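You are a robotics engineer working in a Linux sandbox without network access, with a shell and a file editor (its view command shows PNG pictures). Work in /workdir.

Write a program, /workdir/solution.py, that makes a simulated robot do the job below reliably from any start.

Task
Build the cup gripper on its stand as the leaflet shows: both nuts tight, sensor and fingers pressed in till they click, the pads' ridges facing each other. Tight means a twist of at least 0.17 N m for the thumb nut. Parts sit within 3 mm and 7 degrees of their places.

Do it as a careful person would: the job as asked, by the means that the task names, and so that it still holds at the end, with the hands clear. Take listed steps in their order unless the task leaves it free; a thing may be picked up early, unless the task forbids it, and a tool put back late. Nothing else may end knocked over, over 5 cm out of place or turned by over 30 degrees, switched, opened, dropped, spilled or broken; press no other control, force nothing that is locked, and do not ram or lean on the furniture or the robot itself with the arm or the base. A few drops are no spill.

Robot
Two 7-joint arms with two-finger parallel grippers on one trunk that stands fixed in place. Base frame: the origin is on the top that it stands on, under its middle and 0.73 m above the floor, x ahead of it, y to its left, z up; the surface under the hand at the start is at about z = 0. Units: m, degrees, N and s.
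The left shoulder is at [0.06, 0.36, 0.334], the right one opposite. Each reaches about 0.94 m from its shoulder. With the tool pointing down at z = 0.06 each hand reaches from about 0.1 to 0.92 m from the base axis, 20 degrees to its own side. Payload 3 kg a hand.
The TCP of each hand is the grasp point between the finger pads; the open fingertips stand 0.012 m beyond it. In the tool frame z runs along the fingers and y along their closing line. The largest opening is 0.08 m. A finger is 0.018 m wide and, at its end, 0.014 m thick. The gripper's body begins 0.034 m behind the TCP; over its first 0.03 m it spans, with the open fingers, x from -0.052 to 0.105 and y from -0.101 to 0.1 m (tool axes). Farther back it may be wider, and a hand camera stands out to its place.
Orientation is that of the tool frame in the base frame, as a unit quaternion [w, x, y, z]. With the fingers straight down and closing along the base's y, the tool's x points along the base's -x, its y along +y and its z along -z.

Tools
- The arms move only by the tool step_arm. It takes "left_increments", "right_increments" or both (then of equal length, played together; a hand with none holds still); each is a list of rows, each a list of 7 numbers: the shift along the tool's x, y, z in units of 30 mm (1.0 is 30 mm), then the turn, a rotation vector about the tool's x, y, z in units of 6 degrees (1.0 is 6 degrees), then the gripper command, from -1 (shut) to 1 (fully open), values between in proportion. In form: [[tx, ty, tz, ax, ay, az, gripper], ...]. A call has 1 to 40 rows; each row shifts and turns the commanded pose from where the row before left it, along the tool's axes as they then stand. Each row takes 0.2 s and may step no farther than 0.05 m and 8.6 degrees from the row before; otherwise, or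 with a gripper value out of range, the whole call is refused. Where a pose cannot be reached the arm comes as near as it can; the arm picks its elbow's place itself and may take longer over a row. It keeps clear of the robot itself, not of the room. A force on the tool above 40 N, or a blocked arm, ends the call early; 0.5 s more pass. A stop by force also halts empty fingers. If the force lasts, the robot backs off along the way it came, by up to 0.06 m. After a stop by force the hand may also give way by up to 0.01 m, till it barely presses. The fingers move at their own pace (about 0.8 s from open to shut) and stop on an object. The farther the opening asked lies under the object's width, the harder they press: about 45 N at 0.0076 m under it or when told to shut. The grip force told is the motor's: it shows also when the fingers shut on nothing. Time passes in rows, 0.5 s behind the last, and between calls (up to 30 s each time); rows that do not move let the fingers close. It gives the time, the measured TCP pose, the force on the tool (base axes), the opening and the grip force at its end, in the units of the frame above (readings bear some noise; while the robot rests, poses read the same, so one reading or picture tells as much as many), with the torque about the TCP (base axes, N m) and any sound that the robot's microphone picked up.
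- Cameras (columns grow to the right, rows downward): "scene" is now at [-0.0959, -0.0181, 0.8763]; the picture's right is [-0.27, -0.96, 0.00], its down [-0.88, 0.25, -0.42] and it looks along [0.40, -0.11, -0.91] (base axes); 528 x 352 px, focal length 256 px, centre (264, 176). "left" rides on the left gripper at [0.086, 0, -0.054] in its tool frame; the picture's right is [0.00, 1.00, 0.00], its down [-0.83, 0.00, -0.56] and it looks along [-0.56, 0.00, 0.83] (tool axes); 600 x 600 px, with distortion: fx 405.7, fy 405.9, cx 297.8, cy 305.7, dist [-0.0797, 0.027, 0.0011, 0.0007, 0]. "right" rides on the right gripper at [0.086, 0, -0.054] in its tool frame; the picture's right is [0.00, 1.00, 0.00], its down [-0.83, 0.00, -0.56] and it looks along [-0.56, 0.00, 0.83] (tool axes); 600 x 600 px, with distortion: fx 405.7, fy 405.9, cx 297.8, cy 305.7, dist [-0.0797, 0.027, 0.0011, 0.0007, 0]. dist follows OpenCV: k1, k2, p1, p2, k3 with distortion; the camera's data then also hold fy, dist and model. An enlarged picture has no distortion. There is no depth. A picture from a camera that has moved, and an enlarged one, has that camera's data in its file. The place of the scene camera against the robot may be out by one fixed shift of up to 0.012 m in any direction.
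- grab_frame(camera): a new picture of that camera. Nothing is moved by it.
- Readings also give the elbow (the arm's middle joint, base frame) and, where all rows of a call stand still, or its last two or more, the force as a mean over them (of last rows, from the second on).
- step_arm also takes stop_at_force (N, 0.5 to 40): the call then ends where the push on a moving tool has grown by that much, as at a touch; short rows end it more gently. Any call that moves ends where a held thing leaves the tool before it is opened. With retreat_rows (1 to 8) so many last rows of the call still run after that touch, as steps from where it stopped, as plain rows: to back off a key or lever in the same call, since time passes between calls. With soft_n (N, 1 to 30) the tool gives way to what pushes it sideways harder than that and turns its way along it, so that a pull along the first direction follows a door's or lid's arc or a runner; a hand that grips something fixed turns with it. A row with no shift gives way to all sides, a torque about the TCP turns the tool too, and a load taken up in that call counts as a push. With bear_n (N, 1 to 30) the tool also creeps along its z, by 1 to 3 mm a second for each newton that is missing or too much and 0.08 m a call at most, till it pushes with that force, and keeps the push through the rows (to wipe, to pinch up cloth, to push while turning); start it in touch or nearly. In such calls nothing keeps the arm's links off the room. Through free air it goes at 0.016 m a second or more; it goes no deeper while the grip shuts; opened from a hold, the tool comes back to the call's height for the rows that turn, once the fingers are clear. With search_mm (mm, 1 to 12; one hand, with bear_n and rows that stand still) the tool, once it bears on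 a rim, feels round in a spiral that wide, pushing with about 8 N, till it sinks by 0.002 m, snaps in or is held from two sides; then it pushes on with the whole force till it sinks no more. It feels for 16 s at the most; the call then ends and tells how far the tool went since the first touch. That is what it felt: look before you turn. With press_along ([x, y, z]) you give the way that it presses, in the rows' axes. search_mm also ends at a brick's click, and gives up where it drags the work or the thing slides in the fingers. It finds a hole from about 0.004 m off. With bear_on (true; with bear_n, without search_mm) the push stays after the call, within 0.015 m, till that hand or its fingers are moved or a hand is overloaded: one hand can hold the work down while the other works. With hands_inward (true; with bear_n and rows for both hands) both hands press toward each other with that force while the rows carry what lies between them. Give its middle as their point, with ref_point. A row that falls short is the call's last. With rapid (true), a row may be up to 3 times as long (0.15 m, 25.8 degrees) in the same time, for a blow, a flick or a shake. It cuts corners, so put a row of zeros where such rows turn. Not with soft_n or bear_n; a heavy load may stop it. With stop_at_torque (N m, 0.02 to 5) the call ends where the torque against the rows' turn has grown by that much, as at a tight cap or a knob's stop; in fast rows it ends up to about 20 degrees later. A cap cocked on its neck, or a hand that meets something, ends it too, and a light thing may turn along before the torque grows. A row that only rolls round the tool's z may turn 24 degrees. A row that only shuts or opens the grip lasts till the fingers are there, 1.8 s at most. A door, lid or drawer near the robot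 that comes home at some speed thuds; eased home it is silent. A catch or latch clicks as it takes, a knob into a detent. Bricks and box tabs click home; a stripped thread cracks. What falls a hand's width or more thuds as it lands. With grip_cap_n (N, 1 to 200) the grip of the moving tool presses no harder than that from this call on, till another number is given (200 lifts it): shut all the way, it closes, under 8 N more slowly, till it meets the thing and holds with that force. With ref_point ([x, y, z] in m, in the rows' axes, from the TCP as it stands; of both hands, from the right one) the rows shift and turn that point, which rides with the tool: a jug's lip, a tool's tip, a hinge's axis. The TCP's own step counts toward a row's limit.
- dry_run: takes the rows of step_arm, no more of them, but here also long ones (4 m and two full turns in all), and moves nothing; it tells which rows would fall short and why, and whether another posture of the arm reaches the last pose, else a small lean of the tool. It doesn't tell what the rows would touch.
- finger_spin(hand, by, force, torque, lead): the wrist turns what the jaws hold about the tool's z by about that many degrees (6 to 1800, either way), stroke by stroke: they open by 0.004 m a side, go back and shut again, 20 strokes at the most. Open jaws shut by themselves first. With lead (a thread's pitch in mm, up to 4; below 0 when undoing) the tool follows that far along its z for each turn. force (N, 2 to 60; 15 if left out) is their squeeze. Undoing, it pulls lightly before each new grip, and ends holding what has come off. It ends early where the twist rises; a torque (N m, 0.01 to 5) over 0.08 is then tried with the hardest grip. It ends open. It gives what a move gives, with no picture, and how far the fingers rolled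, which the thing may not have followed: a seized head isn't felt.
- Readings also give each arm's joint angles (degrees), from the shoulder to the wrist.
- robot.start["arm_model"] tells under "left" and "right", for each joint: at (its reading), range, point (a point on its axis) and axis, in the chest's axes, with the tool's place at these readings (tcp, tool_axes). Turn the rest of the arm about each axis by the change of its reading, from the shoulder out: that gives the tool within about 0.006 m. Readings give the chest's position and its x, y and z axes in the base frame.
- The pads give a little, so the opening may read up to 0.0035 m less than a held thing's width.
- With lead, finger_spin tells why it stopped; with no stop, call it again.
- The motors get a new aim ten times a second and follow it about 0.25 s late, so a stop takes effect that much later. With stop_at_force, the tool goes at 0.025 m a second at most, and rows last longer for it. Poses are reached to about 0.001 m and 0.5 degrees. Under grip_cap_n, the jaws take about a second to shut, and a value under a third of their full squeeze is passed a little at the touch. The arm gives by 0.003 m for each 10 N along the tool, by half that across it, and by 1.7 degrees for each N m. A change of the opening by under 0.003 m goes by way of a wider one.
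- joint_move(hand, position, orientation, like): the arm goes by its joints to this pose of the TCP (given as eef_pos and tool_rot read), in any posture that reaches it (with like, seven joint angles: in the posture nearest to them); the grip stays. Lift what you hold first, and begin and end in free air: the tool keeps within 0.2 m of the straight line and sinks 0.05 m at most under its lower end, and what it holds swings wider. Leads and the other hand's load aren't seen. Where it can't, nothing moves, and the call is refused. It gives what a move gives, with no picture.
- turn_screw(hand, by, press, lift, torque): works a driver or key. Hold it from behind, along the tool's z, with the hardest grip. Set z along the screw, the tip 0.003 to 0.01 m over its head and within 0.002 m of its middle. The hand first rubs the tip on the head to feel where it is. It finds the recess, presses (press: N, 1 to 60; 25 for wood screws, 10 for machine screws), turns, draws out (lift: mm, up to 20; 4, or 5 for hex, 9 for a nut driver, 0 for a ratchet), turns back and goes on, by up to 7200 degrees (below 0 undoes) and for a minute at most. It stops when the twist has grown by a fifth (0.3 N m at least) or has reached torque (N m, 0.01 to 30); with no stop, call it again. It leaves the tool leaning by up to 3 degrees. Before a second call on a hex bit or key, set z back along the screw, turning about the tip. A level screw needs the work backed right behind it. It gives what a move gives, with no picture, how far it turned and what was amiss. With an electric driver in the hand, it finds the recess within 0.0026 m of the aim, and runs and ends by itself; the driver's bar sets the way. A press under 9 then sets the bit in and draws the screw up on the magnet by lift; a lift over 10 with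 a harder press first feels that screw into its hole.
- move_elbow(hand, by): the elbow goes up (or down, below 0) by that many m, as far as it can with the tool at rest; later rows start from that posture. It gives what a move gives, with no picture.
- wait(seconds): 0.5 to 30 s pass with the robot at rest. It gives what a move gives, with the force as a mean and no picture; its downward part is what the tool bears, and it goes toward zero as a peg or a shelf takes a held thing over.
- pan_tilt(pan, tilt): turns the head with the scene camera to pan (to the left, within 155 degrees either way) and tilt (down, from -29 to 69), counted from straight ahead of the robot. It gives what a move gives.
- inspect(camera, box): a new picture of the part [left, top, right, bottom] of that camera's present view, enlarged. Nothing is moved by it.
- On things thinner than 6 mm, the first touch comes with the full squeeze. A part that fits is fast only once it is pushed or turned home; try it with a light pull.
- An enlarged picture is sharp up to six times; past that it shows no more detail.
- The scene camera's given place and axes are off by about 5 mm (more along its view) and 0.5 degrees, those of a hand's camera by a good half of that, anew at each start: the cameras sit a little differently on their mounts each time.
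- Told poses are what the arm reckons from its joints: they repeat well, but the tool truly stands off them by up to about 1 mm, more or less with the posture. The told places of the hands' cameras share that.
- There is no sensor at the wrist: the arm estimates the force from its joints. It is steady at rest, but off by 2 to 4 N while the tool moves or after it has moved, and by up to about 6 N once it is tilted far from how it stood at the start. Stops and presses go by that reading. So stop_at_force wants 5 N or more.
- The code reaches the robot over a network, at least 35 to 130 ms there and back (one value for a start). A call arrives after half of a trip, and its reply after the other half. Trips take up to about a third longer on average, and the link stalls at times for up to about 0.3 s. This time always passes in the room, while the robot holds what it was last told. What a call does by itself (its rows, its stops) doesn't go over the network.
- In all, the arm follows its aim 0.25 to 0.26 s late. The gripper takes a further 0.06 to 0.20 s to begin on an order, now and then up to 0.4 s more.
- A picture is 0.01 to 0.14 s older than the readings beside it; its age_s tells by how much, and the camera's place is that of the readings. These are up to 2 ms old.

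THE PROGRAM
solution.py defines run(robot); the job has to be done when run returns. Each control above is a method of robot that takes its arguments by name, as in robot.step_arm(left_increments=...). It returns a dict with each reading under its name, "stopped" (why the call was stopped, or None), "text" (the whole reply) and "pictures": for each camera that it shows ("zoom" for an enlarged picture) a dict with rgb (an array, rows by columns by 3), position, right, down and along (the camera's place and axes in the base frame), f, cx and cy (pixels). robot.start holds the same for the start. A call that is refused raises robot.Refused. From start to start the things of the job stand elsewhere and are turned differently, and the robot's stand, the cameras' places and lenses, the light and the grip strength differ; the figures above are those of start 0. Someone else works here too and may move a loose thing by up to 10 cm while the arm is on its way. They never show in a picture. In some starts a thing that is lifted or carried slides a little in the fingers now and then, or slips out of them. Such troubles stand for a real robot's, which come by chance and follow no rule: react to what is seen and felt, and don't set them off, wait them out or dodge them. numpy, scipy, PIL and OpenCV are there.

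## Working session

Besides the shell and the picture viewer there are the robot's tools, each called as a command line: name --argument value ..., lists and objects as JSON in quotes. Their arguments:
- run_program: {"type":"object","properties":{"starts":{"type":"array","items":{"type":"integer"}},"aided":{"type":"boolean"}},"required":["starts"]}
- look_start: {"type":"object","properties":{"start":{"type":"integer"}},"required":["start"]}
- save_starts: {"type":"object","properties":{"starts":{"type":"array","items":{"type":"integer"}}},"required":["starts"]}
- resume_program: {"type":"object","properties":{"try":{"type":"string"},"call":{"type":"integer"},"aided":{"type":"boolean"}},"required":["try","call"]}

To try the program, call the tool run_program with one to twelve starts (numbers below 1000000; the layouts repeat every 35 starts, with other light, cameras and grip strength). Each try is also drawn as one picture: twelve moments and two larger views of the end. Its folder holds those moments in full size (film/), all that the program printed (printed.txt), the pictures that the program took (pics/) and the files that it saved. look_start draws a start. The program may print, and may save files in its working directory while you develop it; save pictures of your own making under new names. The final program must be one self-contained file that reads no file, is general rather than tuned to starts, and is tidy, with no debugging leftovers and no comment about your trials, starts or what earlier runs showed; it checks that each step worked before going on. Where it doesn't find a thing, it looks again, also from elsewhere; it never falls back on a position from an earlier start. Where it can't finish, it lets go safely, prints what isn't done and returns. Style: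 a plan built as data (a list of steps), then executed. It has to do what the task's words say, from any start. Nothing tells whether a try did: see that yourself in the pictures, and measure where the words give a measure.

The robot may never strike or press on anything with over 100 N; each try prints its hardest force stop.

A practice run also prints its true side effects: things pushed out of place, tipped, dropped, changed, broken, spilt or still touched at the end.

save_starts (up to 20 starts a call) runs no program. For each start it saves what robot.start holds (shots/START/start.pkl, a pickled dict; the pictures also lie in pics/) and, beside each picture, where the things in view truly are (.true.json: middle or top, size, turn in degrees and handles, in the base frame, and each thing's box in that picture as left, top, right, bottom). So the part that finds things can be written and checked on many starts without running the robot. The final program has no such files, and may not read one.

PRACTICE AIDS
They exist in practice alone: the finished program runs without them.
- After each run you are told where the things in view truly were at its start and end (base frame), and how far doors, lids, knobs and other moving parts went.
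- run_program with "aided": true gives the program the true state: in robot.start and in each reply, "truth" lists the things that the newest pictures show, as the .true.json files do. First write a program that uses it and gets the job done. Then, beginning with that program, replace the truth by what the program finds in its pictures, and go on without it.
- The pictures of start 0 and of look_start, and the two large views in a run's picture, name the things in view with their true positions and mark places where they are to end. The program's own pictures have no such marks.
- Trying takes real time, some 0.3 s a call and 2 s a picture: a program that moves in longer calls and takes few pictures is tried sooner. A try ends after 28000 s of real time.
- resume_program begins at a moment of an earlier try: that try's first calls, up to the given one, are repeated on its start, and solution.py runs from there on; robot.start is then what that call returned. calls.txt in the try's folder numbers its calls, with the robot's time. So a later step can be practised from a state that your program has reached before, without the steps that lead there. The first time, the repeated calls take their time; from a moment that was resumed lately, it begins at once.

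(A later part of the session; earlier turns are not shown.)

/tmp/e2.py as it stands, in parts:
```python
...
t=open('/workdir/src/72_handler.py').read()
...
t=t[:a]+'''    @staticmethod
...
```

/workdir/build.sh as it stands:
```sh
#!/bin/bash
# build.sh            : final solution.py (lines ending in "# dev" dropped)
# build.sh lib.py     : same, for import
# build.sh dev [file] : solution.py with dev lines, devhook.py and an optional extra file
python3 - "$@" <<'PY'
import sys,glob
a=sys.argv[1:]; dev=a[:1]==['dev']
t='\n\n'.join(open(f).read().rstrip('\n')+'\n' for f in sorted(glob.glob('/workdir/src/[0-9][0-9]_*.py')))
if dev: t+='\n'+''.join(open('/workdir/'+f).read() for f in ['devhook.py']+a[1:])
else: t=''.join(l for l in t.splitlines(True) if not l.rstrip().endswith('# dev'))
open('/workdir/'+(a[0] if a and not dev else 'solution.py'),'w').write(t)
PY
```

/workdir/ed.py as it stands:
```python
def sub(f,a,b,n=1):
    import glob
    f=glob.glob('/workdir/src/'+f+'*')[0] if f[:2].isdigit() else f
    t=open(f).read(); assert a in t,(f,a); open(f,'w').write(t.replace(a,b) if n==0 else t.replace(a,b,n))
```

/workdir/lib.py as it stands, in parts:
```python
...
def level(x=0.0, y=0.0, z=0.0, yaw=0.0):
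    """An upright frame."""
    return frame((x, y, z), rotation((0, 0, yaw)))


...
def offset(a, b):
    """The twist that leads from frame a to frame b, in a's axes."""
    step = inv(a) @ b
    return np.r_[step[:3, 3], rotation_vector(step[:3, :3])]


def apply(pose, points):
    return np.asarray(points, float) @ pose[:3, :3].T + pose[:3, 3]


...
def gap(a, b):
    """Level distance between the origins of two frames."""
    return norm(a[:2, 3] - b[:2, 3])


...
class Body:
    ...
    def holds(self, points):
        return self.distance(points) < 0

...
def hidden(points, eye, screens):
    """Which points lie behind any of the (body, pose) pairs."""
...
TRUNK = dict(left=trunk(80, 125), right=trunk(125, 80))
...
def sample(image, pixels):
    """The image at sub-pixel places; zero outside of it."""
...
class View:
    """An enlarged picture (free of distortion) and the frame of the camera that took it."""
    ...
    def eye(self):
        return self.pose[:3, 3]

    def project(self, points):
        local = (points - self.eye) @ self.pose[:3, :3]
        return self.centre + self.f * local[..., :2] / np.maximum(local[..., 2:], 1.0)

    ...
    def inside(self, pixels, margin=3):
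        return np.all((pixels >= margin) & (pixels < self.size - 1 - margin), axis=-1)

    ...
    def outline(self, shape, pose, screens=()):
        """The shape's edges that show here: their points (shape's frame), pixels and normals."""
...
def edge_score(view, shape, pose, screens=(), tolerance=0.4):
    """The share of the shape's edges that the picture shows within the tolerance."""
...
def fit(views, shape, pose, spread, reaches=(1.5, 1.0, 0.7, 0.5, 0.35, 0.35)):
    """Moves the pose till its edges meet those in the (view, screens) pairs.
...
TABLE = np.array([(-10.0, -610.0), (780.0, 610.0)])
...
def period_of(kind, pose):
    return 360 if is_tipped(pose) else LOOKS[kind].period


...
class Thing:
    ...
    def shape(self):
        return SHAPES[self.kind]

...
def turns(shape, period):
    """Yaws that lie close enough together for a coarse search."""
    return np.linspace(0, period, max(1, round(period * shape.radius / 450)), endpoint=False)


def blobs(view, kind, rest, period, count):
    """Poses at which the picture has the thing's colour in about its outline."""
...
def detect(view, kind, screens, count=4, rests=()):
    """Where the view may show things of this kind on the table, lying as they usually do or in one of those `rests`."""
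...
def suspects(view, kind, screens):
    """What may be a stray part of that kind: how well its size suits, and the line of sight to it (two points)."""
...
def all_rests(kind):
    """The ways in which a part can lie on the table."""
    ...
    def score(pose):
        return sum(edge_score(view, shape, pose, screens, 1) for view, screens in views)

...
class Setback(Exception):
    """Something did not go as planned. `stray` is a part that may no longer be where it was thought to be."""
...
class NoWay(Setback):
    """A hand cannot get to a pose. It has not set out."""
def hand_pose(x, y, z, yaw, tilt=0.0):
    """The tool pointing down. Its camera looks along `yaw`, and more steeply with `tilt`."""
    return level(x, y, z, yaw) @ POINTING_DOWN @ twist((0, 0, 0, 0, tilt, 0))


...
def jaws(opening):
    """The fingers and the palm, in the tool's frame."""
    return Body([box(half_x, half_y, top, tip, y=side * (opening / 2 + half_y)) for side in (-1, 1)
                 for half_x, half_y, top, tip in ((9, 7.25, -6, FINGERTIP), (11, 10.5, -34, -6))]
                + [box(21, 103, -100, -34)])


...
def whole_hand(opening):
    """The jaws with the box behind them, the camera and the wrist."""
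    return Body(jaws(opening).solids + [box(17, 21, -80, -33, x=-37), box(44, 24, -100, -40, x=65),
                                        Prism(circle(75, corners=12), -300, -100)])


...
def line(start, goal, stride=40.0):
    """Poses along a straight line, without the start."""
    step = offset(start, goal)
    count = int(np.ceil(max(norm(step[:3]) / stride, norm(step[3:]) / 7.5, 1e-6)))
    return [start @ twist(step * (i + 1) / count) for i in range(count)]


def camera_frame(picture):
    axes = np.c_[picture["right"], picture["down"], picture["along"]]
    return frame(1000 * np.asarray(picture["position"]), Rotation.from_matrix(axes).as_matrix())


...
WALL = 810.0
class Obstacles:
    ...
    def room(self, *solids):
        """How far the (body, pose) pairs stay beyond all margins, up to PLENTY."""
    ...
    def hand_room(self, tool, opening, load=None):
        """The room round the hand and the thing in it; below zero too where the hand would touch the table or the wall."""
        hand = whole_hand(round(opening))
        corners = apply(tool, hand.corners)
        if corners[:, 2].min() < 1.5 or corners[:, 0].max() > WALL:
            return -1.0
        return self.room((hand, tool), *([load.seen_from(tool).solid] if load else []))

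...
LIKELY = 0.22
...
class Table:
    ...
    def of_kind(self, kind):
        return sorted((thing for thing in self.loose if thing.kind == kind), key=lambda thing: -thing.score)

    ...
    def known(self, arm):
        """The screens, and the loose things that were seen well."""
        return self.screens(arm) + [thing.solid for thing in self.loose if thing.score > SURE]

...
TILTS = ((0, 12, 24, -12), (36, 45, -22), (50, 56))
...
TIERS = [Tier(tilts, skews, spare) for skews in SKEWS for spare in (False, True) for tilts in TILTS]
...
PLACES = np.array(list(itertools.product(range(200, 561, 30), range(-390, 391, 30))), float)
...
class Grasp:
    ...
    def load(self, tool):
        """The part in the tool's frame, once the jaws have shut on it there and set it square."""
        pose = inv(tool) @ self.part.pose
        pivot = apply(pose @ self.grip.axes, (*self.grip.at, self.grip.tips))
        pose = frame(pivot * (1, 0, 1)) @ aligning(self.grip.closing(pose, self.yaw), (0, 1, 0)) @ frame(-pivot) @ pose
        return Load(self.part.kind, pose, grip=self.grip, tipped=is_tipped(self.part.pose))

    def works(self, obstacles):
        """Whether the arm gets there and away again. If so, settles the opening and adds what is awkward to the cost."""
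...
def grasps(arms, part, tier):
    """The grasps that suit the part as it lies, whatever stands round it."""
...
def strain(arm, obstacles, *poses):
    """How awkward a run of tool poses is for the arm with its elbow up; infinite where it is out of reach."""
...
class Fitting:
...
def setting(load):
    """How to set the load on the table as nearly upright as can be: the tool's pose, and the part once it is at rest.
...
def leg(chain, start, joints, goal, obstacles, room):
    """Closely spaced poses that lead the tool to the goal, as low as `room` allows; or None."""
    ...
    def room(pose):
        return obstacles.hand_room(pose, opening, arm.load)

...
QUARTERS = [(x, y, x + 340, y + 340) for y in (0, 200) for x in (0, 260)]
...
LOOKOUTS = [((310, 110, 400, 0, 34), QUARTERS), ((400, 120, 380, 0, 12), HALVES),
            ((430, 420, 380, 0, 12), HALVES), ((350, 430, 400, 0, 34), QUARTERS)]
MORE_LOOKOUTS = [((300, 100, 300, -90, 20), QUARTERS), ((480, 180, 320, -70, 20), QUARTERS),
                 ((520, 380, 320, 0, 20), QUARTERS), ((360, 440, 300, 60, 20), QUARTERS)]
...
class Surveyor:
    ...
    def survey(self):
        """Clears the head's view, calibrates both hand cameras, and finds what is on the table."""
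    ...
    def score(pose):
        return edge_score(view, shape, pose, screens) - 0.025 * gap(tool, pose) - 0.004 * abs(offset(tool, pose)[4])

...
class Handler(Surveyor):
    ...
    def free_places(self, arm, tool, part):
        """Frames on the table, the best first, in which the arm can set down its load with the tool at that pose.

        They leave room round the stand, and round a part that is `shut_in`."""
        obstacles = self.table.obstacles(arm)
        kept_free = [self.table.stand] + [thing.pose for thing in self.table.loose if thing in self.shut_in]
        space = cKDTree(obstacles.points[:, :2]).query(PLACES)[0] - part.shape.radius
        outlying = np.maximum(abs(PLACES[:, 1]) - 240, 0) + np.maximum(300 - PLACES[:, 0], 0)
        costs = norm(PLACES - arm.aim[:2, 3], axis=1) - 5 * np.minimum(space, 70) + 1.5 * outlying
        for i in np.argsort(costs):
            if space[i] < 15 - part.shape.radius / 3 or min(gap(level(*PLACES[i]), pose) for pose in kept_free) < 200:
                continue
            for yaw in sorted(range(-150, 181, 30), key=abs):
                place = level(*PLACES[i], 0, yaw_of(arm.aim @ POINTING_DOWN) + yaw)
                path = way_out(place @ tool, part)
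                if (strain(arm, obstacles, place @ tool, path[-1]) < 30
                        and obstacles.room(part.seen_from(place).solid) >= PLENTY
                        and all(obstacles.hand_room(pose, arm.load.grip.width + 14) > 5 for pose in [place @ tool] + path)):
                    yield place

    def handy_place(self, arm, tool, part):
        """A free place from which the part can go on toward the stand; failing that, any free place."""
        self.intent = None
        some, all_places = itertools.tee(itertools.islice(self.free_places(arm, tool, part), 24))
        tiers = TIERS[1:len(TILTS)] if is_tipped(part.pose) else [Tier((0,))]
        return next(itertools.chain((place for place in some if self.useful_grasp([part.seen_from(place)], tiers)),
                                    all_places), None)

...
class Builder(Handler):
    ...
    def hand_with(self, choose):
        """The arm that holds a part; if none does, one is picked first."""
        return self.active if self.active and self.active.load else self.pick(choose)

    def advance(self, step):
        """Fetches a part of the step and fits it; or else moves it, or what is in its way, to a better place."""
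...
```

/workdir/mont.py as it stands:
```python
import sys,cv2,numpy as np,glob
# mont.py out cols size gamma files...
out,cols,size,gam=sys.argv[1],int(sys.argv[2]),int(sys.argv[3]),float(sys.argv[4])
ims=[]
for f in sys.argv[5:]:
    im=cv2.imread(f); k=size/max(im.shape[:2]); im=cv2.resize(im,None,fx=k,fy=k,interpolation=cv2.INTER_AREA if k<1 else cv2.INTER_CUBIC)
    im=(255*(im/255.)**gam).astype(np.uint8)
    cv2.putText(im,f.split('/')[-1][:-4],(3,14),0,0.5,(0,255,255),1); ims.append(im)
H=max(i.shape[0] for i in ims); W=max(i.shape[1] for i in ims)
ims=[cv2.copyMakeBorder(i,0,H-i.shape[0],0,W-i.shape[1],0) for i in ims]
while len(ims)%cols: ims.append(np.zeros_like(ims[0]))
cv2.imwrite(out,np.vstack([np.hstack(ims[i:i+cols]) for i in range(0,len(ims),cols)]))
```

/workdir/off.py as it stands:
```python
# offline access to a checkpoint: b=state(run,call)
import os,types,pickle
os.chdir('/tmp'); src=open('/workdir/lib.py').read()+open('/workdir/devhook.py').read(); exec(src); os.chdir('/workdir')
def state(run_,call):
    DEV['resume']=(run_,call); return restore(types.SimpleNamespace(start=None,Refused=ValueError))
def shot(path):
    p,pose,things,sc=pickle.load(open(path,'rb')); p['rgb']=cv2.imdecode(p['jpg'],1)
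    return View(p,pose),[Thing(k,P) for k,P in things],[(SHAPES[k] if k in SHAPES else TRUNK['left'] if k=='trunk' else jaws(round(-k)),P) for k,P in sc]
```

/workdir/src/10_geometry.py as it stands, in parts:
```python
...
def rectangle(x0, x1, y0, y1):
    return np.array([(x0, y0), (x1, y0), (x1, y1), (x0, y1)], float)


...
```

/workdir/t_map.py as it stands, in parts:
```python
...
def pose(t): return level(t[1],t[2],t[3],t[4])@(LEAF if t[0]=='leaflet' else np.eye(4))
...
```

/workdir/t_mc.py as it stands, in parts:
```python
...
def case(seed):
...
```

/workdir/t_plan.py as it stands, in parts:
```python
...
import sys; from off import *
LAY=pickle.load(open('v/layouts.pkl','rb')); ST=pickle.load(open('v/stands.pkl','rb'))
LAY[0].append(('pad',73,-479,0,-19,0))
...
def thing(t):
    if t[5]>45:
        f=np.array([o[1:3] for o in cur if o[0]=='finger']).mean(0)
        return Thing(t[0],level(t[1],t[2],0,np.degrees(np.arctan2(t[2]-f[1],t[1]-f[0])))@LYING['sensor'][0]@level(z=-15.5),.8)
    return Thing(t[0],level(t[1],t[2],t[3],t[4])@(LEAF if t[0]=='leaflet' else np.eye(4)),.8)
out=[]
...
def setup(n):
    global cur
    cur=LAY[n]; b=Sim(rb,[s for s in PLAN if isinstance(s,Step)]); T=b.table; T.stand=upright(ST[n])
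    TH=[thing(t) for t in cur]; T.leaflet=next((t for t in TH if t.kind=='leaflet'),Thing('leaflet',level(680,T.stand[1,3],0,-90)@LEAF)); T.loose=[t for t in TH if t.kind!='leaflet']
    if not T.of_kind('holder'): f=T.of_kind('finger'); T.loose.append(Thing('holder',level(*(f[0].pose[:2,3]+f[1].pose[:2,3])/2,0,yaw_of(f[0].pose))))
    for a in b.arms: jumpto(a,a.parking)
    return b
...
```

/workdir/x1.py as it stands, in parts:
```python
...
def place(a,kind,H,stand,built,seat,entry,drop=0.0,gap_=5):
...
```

```bash
cd /workdir; export OMP_NUM_THREADS=1; python3 - <<'E'
from ed import sub
sub('72','''        They leave room round the stand, and round a part that is `shut_in`."""
        obstacles = self.table.obstacles(arm)
        kept_free = [self.table.stand] + [thing.pose for thing in self.table.loose if thing in self.shut_in]
''','''        They lie well apart, and leave room round the stand and round a part that is `shut_in`."""
        obstacles = self.table.obstacles(arm)
        taken = [(pose, 200) for pose in [self.table.stand] + [t.pose for t in self.table.loose if t in self.shut_in]]
''')
sub('72','or min(gap(level(*PLACES[i]), pose) for pose in kept_free) < 200:','or any(gap(level(*PLACES[i]), pose) < apart for pose, apart in taken):')
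sub('72','''                    yield place
''','''                    taken.append((place, 100))
                    yield place
''')
sub('72','tool, part), 24))','tool, part), 60))')
E
./build.sh lib.py; (timeout 500 python3 t_mc.py 400 700 2 > mc2a.txt) & (python3 t_mc.py - 294 96 27 46 | cut -c1-300; timeout 450 python3 t_mc.py 401 700 2 > mc2b.txt); wait; cat mc2?.txt | wc -l; grep -hv "^ok" mc2?.txt | cut -c1-260;  cat mc2?.txt | awk '{n=gsub(/PUT/,"PUT"); c[n]++} END{for(k in c) print k,c[k]}' | sort -n
```

```text
SLOW 294 L4 slide way at(134,-138) rel(-190,227) up[-0.4 -0.9 -0. ] 70s PUT slide(114,-164)l t0 s0->(290,-240) z-0.0 | PUT slide(269,-265)l t0 s0->(290,-240) z-0.0 | PUT slide(269,-265)l t0 s0->(290,-240) z-0.0 | PUT slide(269,-265)l t0 s0->(290,-240) z-0.0 | PUT slide(269,-265)l t0 s0->(290,-240) z
ok   96 L28 nut stand at(415,95) rel(-37,-76) up[-0.  0. -1.] 2s PUT nut(415,95)l t22 s0->(290,-90) z-0.0 | PUT nut(293,-97)l t22 s0->(290,-90) z1.0
ok   27 L0 nut origin at(475,-153) rel(-4,-114) up[-0.  0. -1.] 4s PUT nut(475,-153)r t12 s0->(470,30) z-1.0 | PUT nut(470,30)r t22 s0->(470,60) z-0.0 | PUT nut(466,67)r t22 s0->(470,30) z1.0
ok   46 L17 sensor origin at(517,-40) rel(112,-155) up[-0.  0. -1.] 3s PUT sensor(517,-40)l t22 s0->(470,60) z0.0 | sensor(469,44)l t45 s0 | perched drop 5 lean 45
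235
FAIL 411 L7 rail stand at(206,72) rel(120,152) up[-1.  0.  0.] 2s !rail housing: no place was found for the rail | no place was found for the rail
FAIL 445 L6 rail origin at(198,174) rel(126,167) up[0. 1. 0.] 18s PUT rail(190,180)r t0 s0->(260,240) z0.0 | PUT rail(250,241)r t0 s0->(260,240) z0.0 | PUT rail(250,241)r t0 s0->(260,240) z0.0 | PUT rail(250,241)r t0 s0->(260,240) z0.0 | PUT rail(250,241)r t0 
FAIL 523 L9 finger stand+plate at(398,14) rel(-34,-36) up[ 0.   1.  -0.1] 7s !fingers: no way to take the part was found | no way to take the part was found
FAIL 531 L18 pinion stand+plate at(348,7) rel(-45,-34) up[-0.7 -0.7  0. ] 4s !pinion: no way to take the part was found | no way to take the part was found
FAIL 547 L10 rail way at(363,139) rel(189,-4) up[0. 1. 0.] 18s PUT rail(360,129)l t0 s0->(410,180) z0.0 | PUT rail(407,170)l t0 s0->(410,180) z0.0 | PUT rail(407,170)l t0 s0->(410,180) z0.0 | PUT rail(407,170)l t0 s0->(410,180) z0.0 | PUT rail(407,170)l t0 s0-
FAIL 581 L2 rail origin at(446,111) rel(151,-83) up[0. 1. 0.] 22s PUT rail(448,102)l t0 s0->(440,150) z-0.0 | PUT rail(441,140)l t0 s0->(440,150) z-0.0 | PUT rail(441,140)l t0 s0->(440,150) z-0.0 | PUT rail(441,140)l t0 s0->(440,150) z-0.0 | PUT rail(441,140)l
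FAIL 657 L9 nut way at(380,-36) rel(-85,-17) up[0. 0. 1.] 2s !thumb nuts: no way to take the part was found | no way to take the part was found
0 58
1 85
2 83
3 6
16 3Traceback (most recent call last):
  File "/workdir/t_mc.py", line 34, in <module>
    try: b.add_parts(st); res='ok  '
         ~~~~~~~~~~~^^^^
  File "<string>", line 2394, in add_parts
  File "/workdir/t_plan.py", line 33, in attempt
    try: action()
         ~~~~~~^^
  File "<string>", line 2394, in <lambda>
  File "<string>", line 2376, in advance
  File "<string>", line 2368, in hand_with
  File "<string>", line 1968, in pick
  File "<string>", line 1687, in travel
  File "<string>", line 1687, in <genexpr>
  File "<string>", line 1651, in routes
  File "<string>", line 1637, in leg
  File "<string>", line 1621, in forearm_passes
  File "<string>", line 979, in forward
TypeError: unsupported operand type(s) for -: 'NoneType' and 'float'
```

```bash
cd /workdir; export OMP_NUM_THREADS=1; python3 - <<'E'
from ed import sub
sub('60','''            poses = (station is goal or room(station) > 5) and leg(arm.chain, path[-1], joints, station, obstacles, room)
            if not poses:
''','''            poses = (joints is not None and (station is goal or room(station) > 5)
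                     and leg(arm.chain, path[-1], joints, station, obstacles, room))
            if not poses:
''')
sub('72','tiers = TIERS[1:len(TILTS)] if is_tipped','tiers = TIERS[:len(TILTS)] if is_tipped')
E
./build.sh lib.py; cat > /tmp/a.py <<'E'
import sys; sys.path.insert(0,'/workdir')
from t_mc import *
b,st,t,name=case(294); print(name,flush=True)
b.advance(st); t=b.table.of_kind('slide')[0]; print(out,t.pose)
for tier in TIERS[:3]:
    for g in grasps(b.arms,t,tier):
        L=g.load(g.tool); w=setting(L); ob=b.table.obstacles(g.arm,[t])
        own=apply(inv(g.tool),t.cloud); h=own[whole_hand(38).holds(own)]
        if w and w[1].pose[2,2]>.9: print(g.arm.name,g.yaw,g.tilt,g.works(ob),ob.hand_room(g.tool,29),len(h),h[:2],strain(g.arm,ob,g.tool))
E
python3 /tmp/a.py | head -40 | cut -c1-400
```

```text
294 L4 slide way at(134,-138) rel(-190,227) up[-0.4 -0.9 -0. ]
['PUT slide(114,-164)l t0 s0->(290,-240) z-0.0'] [[   0.92   -0.39   -0.03  258.91]
 [   0.03   -0.01    1.   -252.02]
 [  -0.39   -0.92   -0.     22.34]
 [   0.      0.      0.      1.  ]]
left 270 -12 True 12.0 0 [] 6.19571648531859
right 270 -12 False 12.0 0 [] inf
left 90 36 False 12.0 7 [[  6.44 -32.14  11.82]
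 [  7.02 -29.81  11.04]] 41.42368913010223
right 90 36 False 12.0 7 [[  6.44 -32.14  11.82]
 [  7.02 -29.81  11.04]] 20.123873069763764
left 90 45 False 12.0 6 [[  6.36 -27.48  11.35]
 [  7.05 -25.15  10.66]] inf
right 90 45 False 12.0 6 [[  6.36 -27.48  11.35]
 [  7.05 -25.15  10.66]] 6.330060824319193
left 270 -22 False 2.7758718659691297 2 [[-8.39 32.14 10.  ]
 [-8.75 29.81  9.1 ]] 5.984648979044804
right 270 -22 False 2.7758718659691297 2 [[-8.39 32.14 10.  ]
 [-8.75 29.81  9.1 ]] inf
left 90 50 False 10.869310930496141 7 [[  5.61 -27.48  11.87]
 [  6.36 -25.15  11.24]] inf
right 90 50 False 10.869310930496141 7 [[  5.61 -27.48  11.87]
 [  6.36 -25.15  11.24]] 1.582897626435006
left 90 56 False 4.641270236280505 3 [[  8.67 -31.29   9.7 ]
 [  8.42 -25.35   9.74]] inf
right 90 56 False 4.641270236280505 3 [[  8.67 -31.29   9.7 ]
 [  8.42 -25.35   9.74]] 0.7489646840538913
```

```bash
cd /workdir; grep -v "  #" runs/031_start123/log.txt | grep -v " dry " | grep -A200 "checkpoint sensor call 896" | cut -c1-190 | uniq | head -70; cat runs/031_start123/printed.txt | head -20; grep -v "  #" runs/031_start106/log.txt | grep -v " dry " | tail -32 | cut -c1-190
```

```text
1228 == checkpoint sensor call 896
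1228 grasp right sensor(310,30,-134|2.00) [310 30 150 yaw -134 tilt 0] 0 28.0 55
1231 SETBACK the sensor is no longer where it was
1250   located sensor(309,48,14|0.22) [-0.04  0.01  1.   98.52] 3 [310.47  30.51   0.   310.47  30.51 135.  ] 13
1269   located sensor(310,49,-141|0.25) [ 0.02 -0.01  1.   97.56] 3 [310.5   48.31   0.   310.5   48.31 135.  ] 18
1280 == checkpoint sensor call 944
1352   located sensor(436,-158,-154|0.18) [-0.49  0.23  0.84 61.79] 3 [ 448.75 -164.08    0.    399.38 -148.73  135.  ] 3
1403   located sensor(310,70,26|0.18) [  0.01  -0.03   1.   126.19] 3 [163.42 144.59   0.   336.7  -87.89 135.  ] 10
1403 == checkpoint sensor call 1038
1497   located sensor(311,111,76|0.18) [-0.31 -0.4  -0.86 32.37] 3 [279.04 113.1    0.   339.05 155.59 135.  ] 12
1538   located sensor(427,-277,-108|0.13) [ 0.45  0.17 -0.88 91.6 ] 3 [ 415.7  -259.8     0.    430.17 -300.34  135.  ] 3
1568   located sensor(503,543,0|0.06) [0. 0. 1. 0.] 3 [531.27 435.41   0.   505.86 416.49 135.  ] 3
1597   located sensor(269,17,26|0.27) [-0.25  0.22 -0.94 47.44] 3 [ 140.86 -112.84    0.    399.94  215.59  135.  ] 3
1597 == checkpoint sensor call 1168
1597 grasp right sensor(588,-601,0|0.37) [588 -601 25 yaw -59 tilt 0] 0 28.0 73
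1619 SETBACK the sensor is not as it seemed
1644   located sensor(601,-638,-126|0.40) [-0.2   0.48 -0.85 38.36] 3 [ 588.24 -601.98    0.    588.24 -601.98  135.  ] 2
1670   located sensor(485,-426,26|0.28) [ -0.55   0.59  -0.59 134.9 ] 3 [ 342.18 -303.69    0.    550.95 -447.02  135.  ] 4
1688   located sensor(431,-157,-92|0.06) [-0.1   0.45  0.88 63.8 ] 3 [ 381.61 -124.49    0.    451.69 -182.37  135.  ] 4
1688 == checkpoint sensor call 1227
1688 grasp right sensor(138,-603,0|0.36) [138 -605 35 yaw -75 tilt 24] 0 28.0 106
1700 SETBACK the sensor is not as it seemed
1735   located sensor(131,-629,-171|0.35) [ 0.22 -0.17  0.96 13.8 ] 3 [ 138.05 -603.84    0.    138.05 -603.84  135.  ] 2
1735 == checkpoint sensor call 1256
1735 SETBACK no way to take the part was found
1735 == checkpoint sensor call 1256
1735 SETBACK no way to take the part was found
1735 == checkpoint sensor call 1256
1735 SETBACK no way to take the part was found
1735 == checkpoint sensor call 1256
1735 SETBACK no way to take the part was found
1735 == checkpoint sensor call 1256
1735 SETBACK no way to take the part was found
1735 == checkpoint sensor call 1256
1735 SETBACK no way to take the part was found
1735 == checkpoint sensor call 1256
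1735 SETBACK no way to take the part was found
1735 end 1256
cup sensor: the sensor is no longer where it was
cup sensor: the sensor is not as it seemed
cup sensor: the sensor is not as it seemed
cup sensor: no way to take the part was found
cup sensor: no way to take the part was found
cup sensor: no way to take the part was found
cup sensor: no way to take the part was found
cup sensor: no way to take the part was found
cup sensor: no way to take the part was found
cup sensor: no way to take the part was found
1259   took shut [ 0.31  0.06 -0.   -0.    0.    0.91] w 21.5 bias [-0.1   0.08 -0.15  0.05  0.37 -0.03] 0.88
1264   load [-0.23 -0.    0.09 -0.01 -0.93  0.04] 0.83
1264   fitting [50.  0. 96. -0.] 0.0 0
1269   load [-0.37  0.02 -0.03 -0.03 -0.9   0.04] 0.85
1273   load [-0.4   0.04  0.04 -0.05 -0.94  0.04] 0.84
1273   sight slide [359.65  99.78  -0.53  90.07] off seat [0.25 0.4  0.19] 0.76
1274    miss [0.55 0.41 0.03]
1277   entered [ 0.35  0.61 10.23] [1.8 1.8 1.2]
1279   lowered [0.45 0.11 0.73] [-0.2  0.1  4.1]
1280 == checkpoint lowered call 944
1282    EXTRA step_arm {'heard': 'snap'}
1282    bore 10 [ 0.47  0.57 -1.04] [ 1.  -1.5  9.7] 
1288   seat [ 0.34 -0.71 -0.44  0.22  0.   -0.26] 0.8 stand [359.55  99.72  -0.1   90.17]
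1288 == checkpoint finger call 950
1288 SETBACK no way to take the part was found
1288 == checkpoint finger call 950
1288 SETBACK no way to take the part was found
1288 == checkpoint finger call 950
1288 SETBACK no way to take the part was found
1288 == checkpoint finger call 950
1288 SETBACK no way to take the part was found
1288 == checkpoint finger call 950
1288 SETBACK no way to take the part was found
1288 == checkpoint finger call 950
1288 SETBACK no way to take the part was found
1288 == checkpoint finger call 950
1288 SETBACK no way to take the part was found
1288 == checkpoint finger call 950
1288 SETBACK no way to take the part was found
1288 == checkpoint finger call 950
1288 SETBACK no way to take the part was found
1288 end 950
```

```bash
cd /workdir; for s in 111 119; do grep -v "  #" runs/031_start$s/log.txt | grep -A14 "checkpoint slides" | cut -c1-160; done; ls runs/031_start111/*hover_pad.jpg runs/031_start119/*hover_pad.jpg; python3 mont.py /tmp/m.jpg 3 560 1 $(ls runs/031_start111/*hover_pad.jpg | head -4) runs/031_start119/*hover_pad.jpg; python3 - <<'E'
import pickle,numpy as np
L=pickle.load(open('/workdir/v/layouts.pkl','rb'))
P=np.array([t[1:3] for l in (L.values() if isinstance(L,dict) else L) for t in l if t[0] not in('leaflet','notebook')]); print(P.min(0),P.max(0))
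P=np.array([t[1:3] for l in (L.values() if isinstance(L,dict) else L) for t in l if t[0] in('notebook',)]); print(P.min(0),P.max(0))
E
```

```text
1400 == checkpoint slides call 1043
1406   sight pad [360.11  50.01  -0.06  90.08] off seat [ 1.38 -0.47 -0.28] 0.72
1406   sight pad [360.11  50.01  -0.06  90.08] off seat [ 0.88  0.01 -0.07] 0.42
1416   shifted -1.4 [-1.  -0.3 -0.4] [ 0.8  2.2 -0.7]
1419 == checkpoint slides call 1056
1425   sight pad [360.37  50.42  -0.07  89.98] off seat [ 0.3  -0.76 -0.16] 0.7
1425   sight pad [360.37  50.42  -0.07  89.98] off seat [0.86 0.59 0.39] 0.5
1432 end 1063
1362 == checkpoint slides call 1043
1368   sight pad [360.38  50.29  -0.02  90.14] off seat [ 0.93  0.09 -0.26] 0.73
1368   sight pad [360.38  50.29  -0.02  90.14] off seat [ 1.19 -0.77  0.03] 0.67
1376 end 1049
runs/031_start111/o237_hover_pad.jpg
runs/031_start111/o238_hover_pad.jpg
runs/031_start111/o239_hover_pad.jpg
runs/031_start111/o240_hover_pad.jpg
runs/031_start119/o238_hover_pad.jpg
runs/031_start119/o239_hover_pad.jpg
[  45.         -581.45755321] [642. 616.]
[610. 320.] [660. 570.]
```

View /tmp/m.jpg

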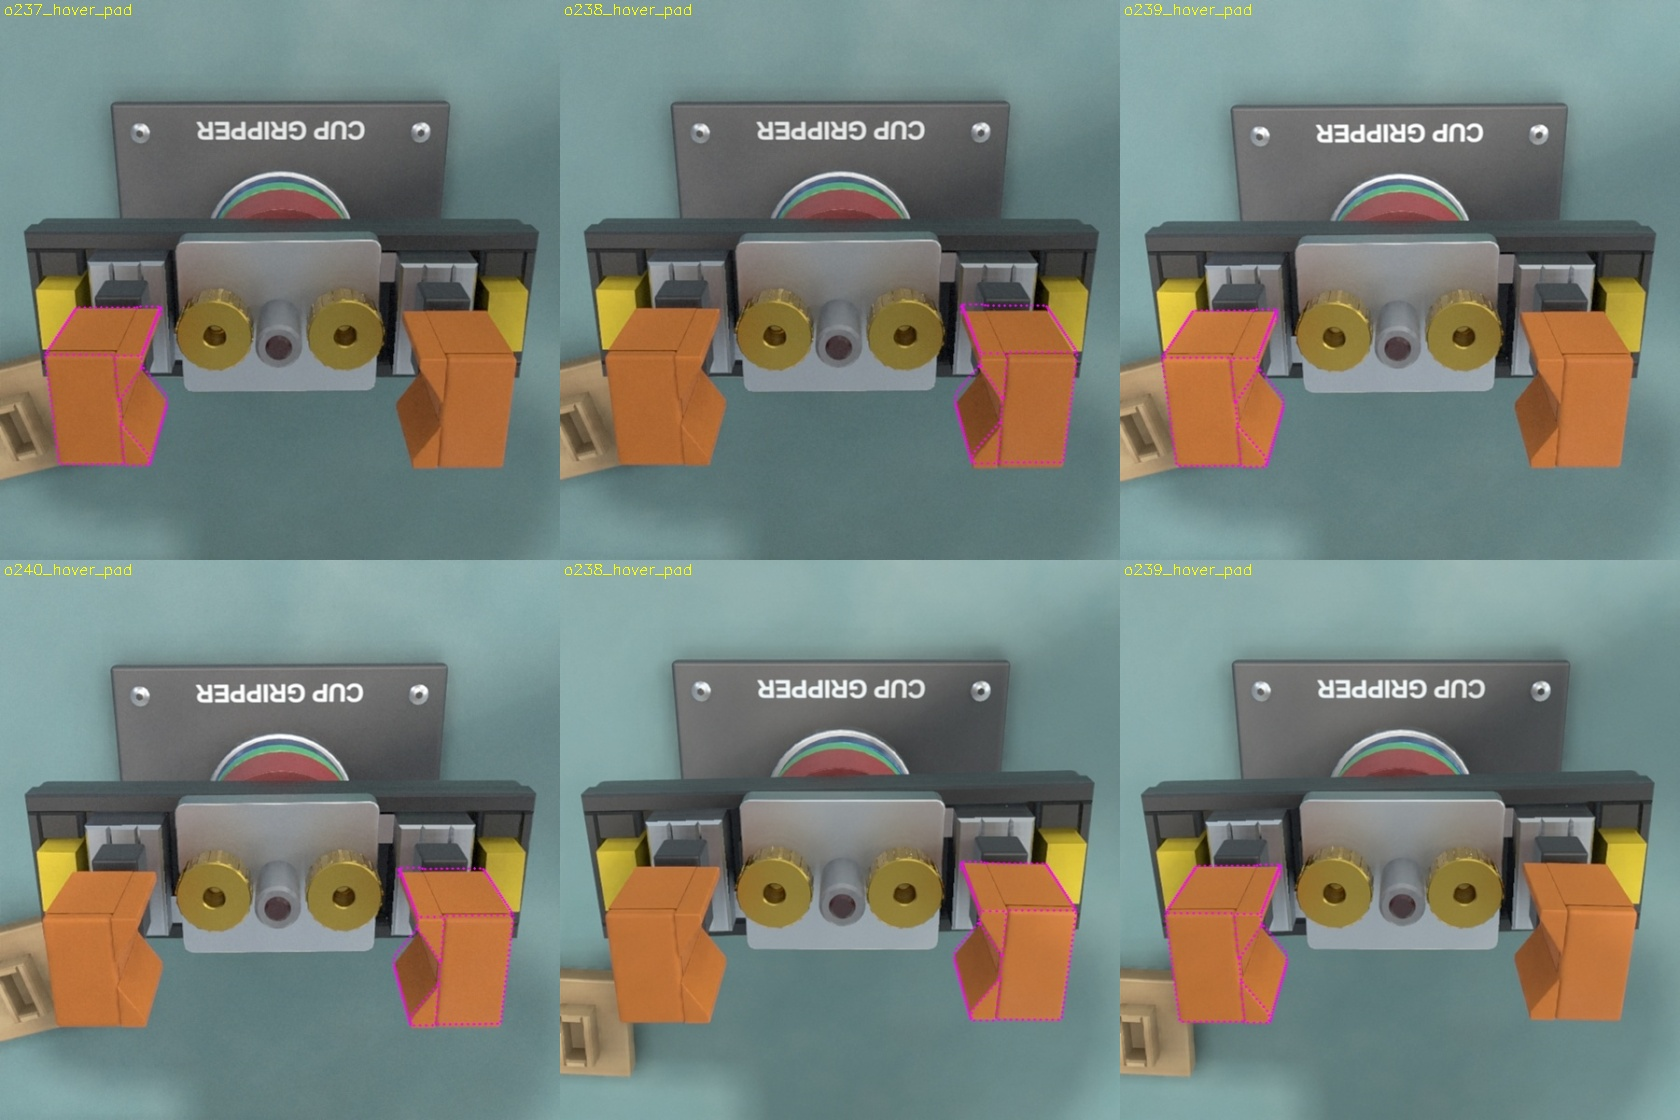

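```bash
cd /workdir; export OMP_NUM_THREADS=1; python3 - <<'E'
import pickle,numpy as np
L=pickle.load(open('/workdir/v/layouts.pkl','rb'))
for n,l in (L.items() if isinstance(L,dict) else enumerate(L)):
    for t in l:
        if t[0] not in('leaflet','notebook') and (abs(t[2])>530 or t[1]>620 or t[1]<80): print(n,t[0],np.round(t[1:]))
E
ls runs/031_start123/*locate* | tail -6; python3 mont.py /tmp/m.jpg 3 500 1 $(ls runs/031_start123/*first_sensor.jpg | tail -2) $(ls runs/031_start123/*round_.jpg | tail -1)
```

```text
1 nut [ 642. -170.    0.  179.    0.]
3 slide [  64. -125.    0.  172.    0.]
12 slide [ 227. -581.    0.   46.    0.]
21 stop [  58.  191.    0. -120.    0.]
21 stop [ 632.  281.    0. -160.    0.]
22 stop [622. 262.   0.  49.   0.]
23 stop [ 423.  588.    0. -131.    0.]
23 motor [248. 616.   0. -70.   0.]
23 pinion [279. 547.   0. -37.   0.]
24 cover [390. 558.   0. 176.   0.]
25 nut [  60. -186.    0.   75.    0.]
26 cover [ 45.  97.   0. -25.   0.]
28 stop [395. 548.   0. -95.   0.]
31 stop [ 360.  535.    0. -146.    0.]
32 pad [ 628. -396.    0.  193.    0.]
runs/031_start123/o295_locate_sensor.jpg
runs/031_start123/o295_locate_sensor.pkl
runs/031_start123/o296_locate_sensor.jpg
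runs/031_start123/o296_locate_sensor.pkl
runs/031_start123/o297_locate_sensor.jpg
runs/031_start123/o297_locate_sensor.pkl
```

View /tmp/m.jpg

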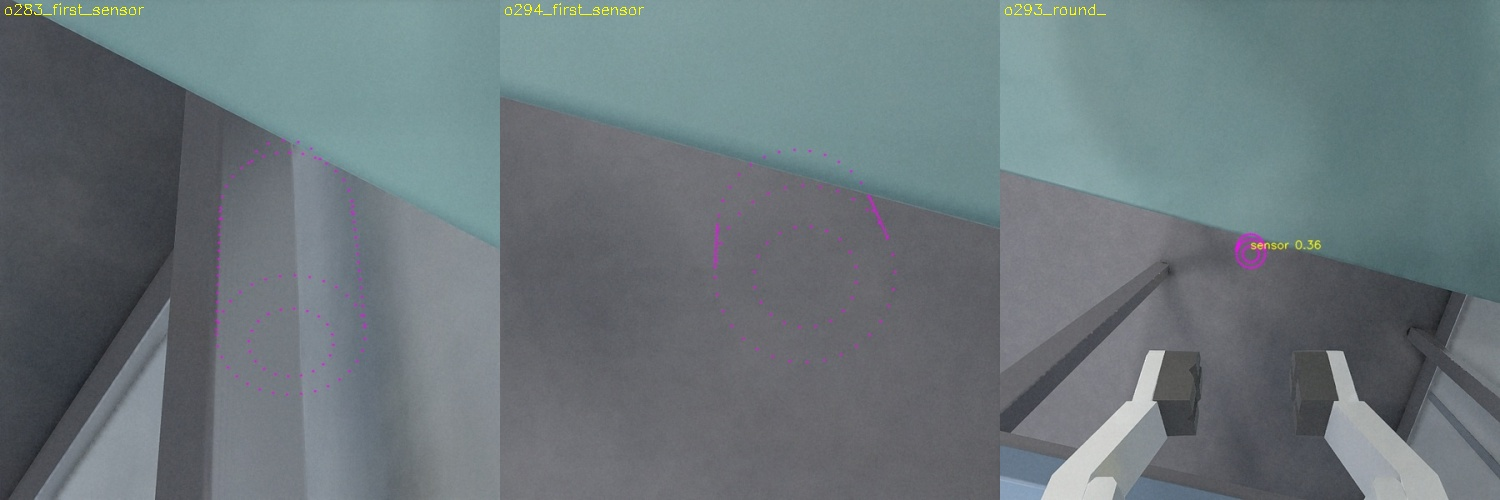

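```bash
cd /workdir; export OMP_NUM_THREADS=1; cat > /tmp/a.py <<'E'
import sys; sys.path.insert(0,'/workdir')
from off import *
import glob
ST=pickle.load(open('v/stands.pkl','rb'))
I=[]
for n in (0,18,23,12,3,26):
    f=sorted(glob.glob('runs/0*_start%d/survey.pkl'%n))[-1]; V,_=pickle.load(open(f,'rb'))
    xs,ys=np.arange(1000,-400,-4.),np.arange(1000,-1000,-4.)
    P=np.stack(np.broadcast_arrays(xs[:,None],ys,0.),-1); acc=np.zeros(P.shape[:2]+(3,),'u1')
    for kind,pic,tool in V:
        if kind in('left','right'): continue
        v=View(pic,camera_frame(pic)); px=v.project(P); ok=v.inside(px)&((P-v.eye)@v.pose[:3,2]>1)
        acc[ok]=sample(v.rgb,px)[ok]
    acc=acc[:,:,::-1].copy(); sx,sy=ST[n][:2,3]
    q=lambda x,y:(int((1000-y)/4),int((1000-x)/4))
    cv2.rectangle(acc,q(sx+490,sy+650),q(sx-500,sy-650),(0,0,255)); cv2.putText(acc,'%d (%d,%d)'%(n,sx,sy),(5,15),0,.5,(0,255,255)); I.append(acc)
cv2.imwrite('/tmp/m.jpg',np.vstack([np.hstack(I[:3]),np.hstack(I[3:])]))
print([(n,*np.round(ST[n][:2,3],-1).astype(int).tolist()) for n in range(35)])
E
python3 /tmp/a.py
```

```text
[(0, 360, -150), (1, 360, 100), (2, 360, -40), (3, 360, 100), (4, 360, 50), (5, 360, 150), (6, 360, 50), (7, 360, -50), (8, 360, 50), (9, 360, 50), (10, 360, -50), (11, 360, -50), (12, 360, -150), (13, 360, -50), (14, 360, 50), (15, 360, 150), (16, 310, -50), (17, 360, -150), (18, 310, 50), (19, 360, 50), (20, 360, -50), (21, 360, 50), (22, 360, 50), (23, 360, 150), (24, 360, 150), (25, 360, -50), (26, 310, -10), (27, 360, 150), (28, 340, 130), (29, 360, -40), (30, 360, 50), (31, 360, 150), (32, 360, -50), (33, 360, 150), (34, 360, 50)]
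```

View /tmp/m.jpg

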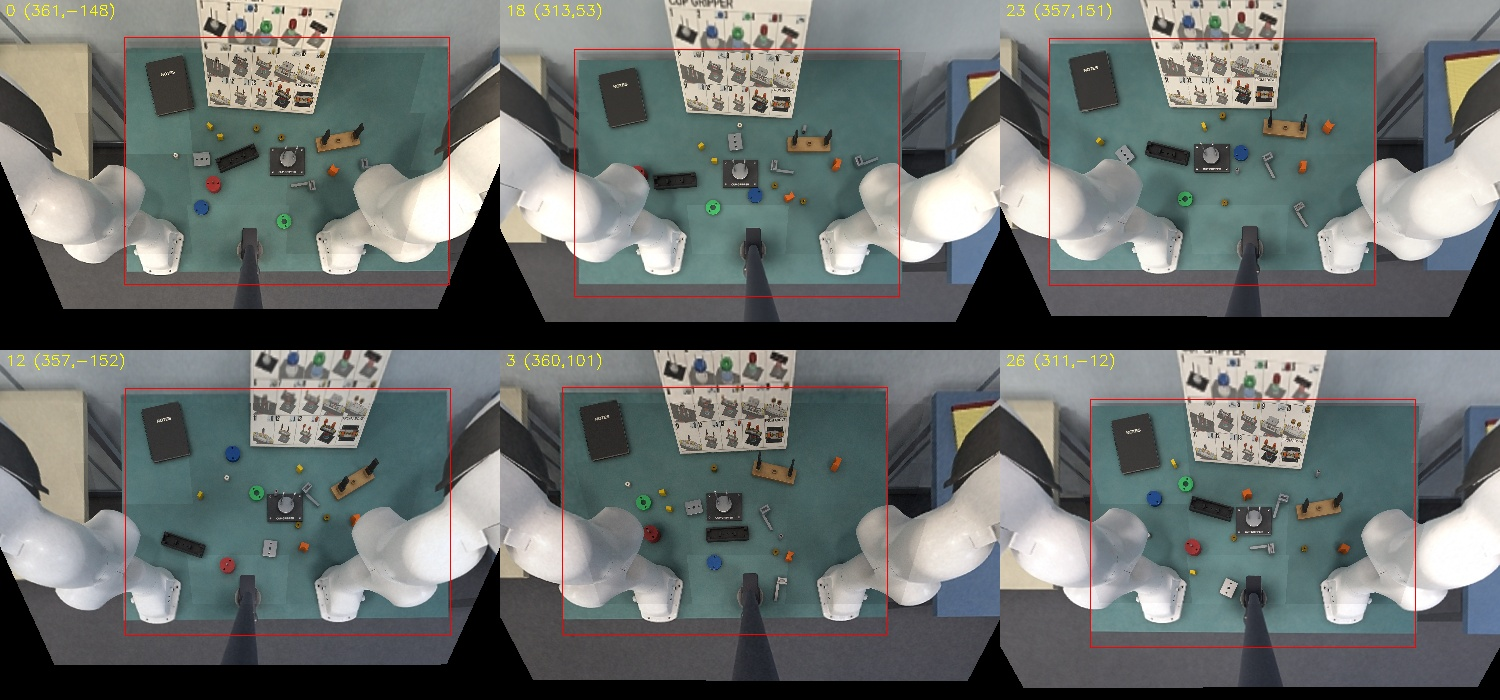

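```bash
cd /workdir; export OMP_NUM_THREADS=1; python3 - <<'E'
from ed import sub
sub('35','TABLE = np.array([(-10.0, -610.0), (780.0, 610.0)])\n','')
sub('35','def blobs(view, kind, rest, period, count):\n    """Poses at which the picture has the thing\'s colour in about its outline."""','def blobs(view, kind, rest, bounds, count):\n    """Poses within the bounds at which the picture has the thing\'s colour in about its outline."""')
sub('35','np.maximum(reach.min(axis=0), TABLE[0]), np.minimum(reach.max(axis=0), TABLE[1])','np.maximum(reach.min(axis=0), bounds[0]), np.minimum(reach.max(axis=0), bounds[1])')
sub('35','yaws = turns(shape, period)\n    answers','yaws = turns(shape, period_of(kind, rest))\n    answers')
sub('35','def detect(view, kind, screens, count=4, rests=()):','def detect(view, kind, screens, bounds, count=4, rests=()):')
sub('35','blobs(view, kind, rest, period_of(kind, rest), count + 4)','blobs(view, kind, rest, bounds, count + 4)')
sub('37','def suspects(view, kind, screens):','def suspects(view, kind, screens, bounds):')
sub('37','np.all((foot[:2] > TABLE[0]) & (foot[:2] < TABLE[1]))','within(foot, bounds)')
sub('37','''    guesses = guesses + [thing.pose for view, screens in views for thing in detect(view, kind, screens, 1, all_rests(kind))]
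''','''    bounds = sight[0, :2] + (2 * shape.radius + 80) * np.array([[-1], [1]])
    guesses = guesses + [thing.pose for view, screens in views for thing in detect(view, kind, screens, bounds, 1, all_rests(kind))]
''')
sub('10','def upright(pose):','''def within(point, bounds):
    return bool(np.all((bounds[0] < point[:2]) & (point[:2] < bounds[1])))


def upright(pose):''')
sub('50','WALL = 810.0\n','')
sub('50','''    """Points to keep clear of, each with the margin that it wants."""

    def __init__(self, arm, loose, fixed):
''','''    """Points to keep clear of, each with the margin that it wants, and the x of the wall."""

    def __init__(self, arm, loose, fixed, wall):
''')
sub('50','self.tree = cKDTree(self.points)','self.tree, self.wall = cKDTree(self.points), wall')
sub('50','> WALL','> self.wall')
sub('55','SOCKETS = ','ROUND_THE_STAND = np.array([(-430.0, -640.0), (450.0, 640.0)])\nSOCKETS = ')
sub('55','''    @property
    def firm(self):''','''    @property
    def bounds(self):
        """The least and the greatest x and y of the table's top."""
        return self.stand[:2, 3] + ROUND_THE_STAND

    @property
    def firm(self):''')
sub('55','self.assembly + list(more))','self.assembly + list(more), self.bounds[1, 0])')
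sub('55','for thing in detect(view, kind, screens)]','for thing in detect(view, kind, screens, self.bounds)]')
sub('55','if thing.score > LIKELY])','if thing.score > LIKELY and within(thing.middle, self.bounds)])')
sub('55','return (borne and np.mean','return (borne and within(part.middle, self.bounds) and np.mean')
sub('55','self.loose, self.leaflet, self.stand = [], None, None','self.loose, self.leaflet, self.stand = [], None, level(350)')
sub('70','table.known(arm))\n        if len(views) < 2','table.known(arm), table.bounds)\n        if len(views) < 2')
sub('70','screens + table.known(arm))','screens + table.known(arm), table.bounds)')
sub('70','detect(view, "stand", screens + [table.leaflet.solid])','detect(view, "stand", screens + [table.leaflet.solid], table.bounds)')
sub('30','''    poses = [fit(views, shape, pose @ level(x), spread, (1, 0.7, 0.5, 0.35, 0.35)) for x in np.arange(-run, run + 0.1)]
    scores = [np.mean([edge_score(view, shape, pose, screens) for view, screens in views]) for pose in poses]
    return poses[np.argmax(scores)], max(scores)
''','''    def score(guess):
        return np.mean([edge_score(view, shape, guess, screens) for view, screens in views])

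    def best(starts):
        return max((fit(views, shape, start, spread, (1, 0.7, 0.5, 0.35, 0.35)) for start in starts), key=score)

    found = best(pose @ level(x) for x in np.arange(-run, run + 0.1))
    if run and score(found) < 0.6:
        found = best(pose @ level(offset(pose, found)[0], y) for y in (-1, 0, 1))
    return found, score(found)
''')
sub('72','raise Setback("no way to take the part was found")','raise NoWay("no way to take the part was found")')
sub('75','''        arm = self.hand_with(choose)
        stage''','''        try:
            arm = self.hand_with(choose)
        except NoWay:
            self.table.loose = [thing for thing in self.table.loose if thing.kind != step.kind]
            raise
        stage''')
sub('75','''"""Fetches a part of the step and fits it; or else moves it, or what is in its way, to a better place."""''','''"""Fetches a part of the step and fits it; or else moves it, or what is in its way, to a better place.

        Parts that cannot be taken as they seem to lie are forgotten, so that they are sought anew."""''')
sub('40','"""A hand cannot get to a pose. It has not set out."""','"""A hand cannot get to a pose or a part. It has not set out."""')
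E
./build.sh lib.py; cat > /tmp/a.py <<'E'
import sys; sys.path.insert(0,'/workdir')
from t_plan import *
def cover(b,looks):
    xs,ys=np.arange(840,-140,-5.),np.arange(800,-800,-5.); P=np.stack(np.broadcast_arrays(xs[:,None],ys,8.),-1).reshape(-1,3); n=np.zeros(len(P))
    for arm in b.arms:
        for (x,y,z,yaw,tilt),tiles in looks:
            T=hand_pose(x,y*arm.side,z,yaw*arm.side,tilt); C=T@arm.mount; l=apply(inv(C),P); px=405*l[:,:2]/np.maximum(l[:,2:],1)*(1-.06*np.minimum(np.sum((l[:,:2]/l[:,2:])**2,1),1))[:,None]+(298,306)
            ok=np.any([(px[:,0]>t[0]+10)&(px[:,0]<t[2]-10)&(px[:,1]>t[1]+10)&(px[:,1]<t[3]-10) for t in tiles],0)&(l[:,2]>0)
            ok[ok]=~hidden(P[ok],C[:3,3],[(jaws(80),T),(TRUNK[arm.name],np.eye(4)),b.table.leaflet.solid])
            ob=b.table.obstacles(arm); print(arm.name,(x,y,z,yaw,tilt),round(strain(arm,ob,T),1),round(ob.hand_room(T,80),1)); n+=ok
    im=cv2.applyColorMap(np.uint8(np.minimum(n,4)*60).reshape(len(xs),-1),cv2.COLORMAP_VIRIDIS); im=cv2.resize(im,None,fx=2,fy=2,interpolation=0)
    for x in (0,200,400,600): cv2.line(im,(0,int((840-x)*.4)),(20,int((840-x)*.4)),(255,255,255))
    cv2.line(im,(0,336),(640,336),(0,0,255))
    return im
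b=setup(26)
BACK=[((260,130,300,-160,20),QUARTERS)]
cv2.imwrite('/tmp/m.jpg',np.hstack([cover(b,LOOKOUTS),cover(b,MORE_LOOKOUTS),cover(b,BACK)]))
E
python3 /tmp/a.py
```

```text
left (310, 110, 400, 0, 34) 1.0 12.0
left (400, 120, 380, 0, 12) 0.1 12.0
left (430, 420, 380, 0, 12) 0.1 12.0
left (350, 430, 400, 0, 34) 0.4 12.0
right (310, 110, 400, 0, 34) 1.0 12.0
right (400, 120, 380, 0, 12) 0.1 12.0
right (430, 420, 380, 0, 12) 0.1 12.0
right (350, 430, 400, 0, 34) 0.4 12.0
left (300, 100, 300, -90, 20) 0.1 12.0
left (480, 180, 320, -70, 20) 0.1 12.0
left (520, 380, 320, 0, 20) 0.0 12.0
left (360, 440, 300, 60, 20) 0.4 12.0
right (300, 100, 300, -90, 20) 0.1 12.0
right (480, 180, 320, -70, 20) 0.0 12.0
right (520, 380, 320, 0, 20) 0.0 12.0
right (360, 440, 300, 60, 20) 0.4 12.0
left (260, 130, 300, -160, 20) 35.7 12.0
right (260, 130, 300, -160, 20) 35.7 12.0
```

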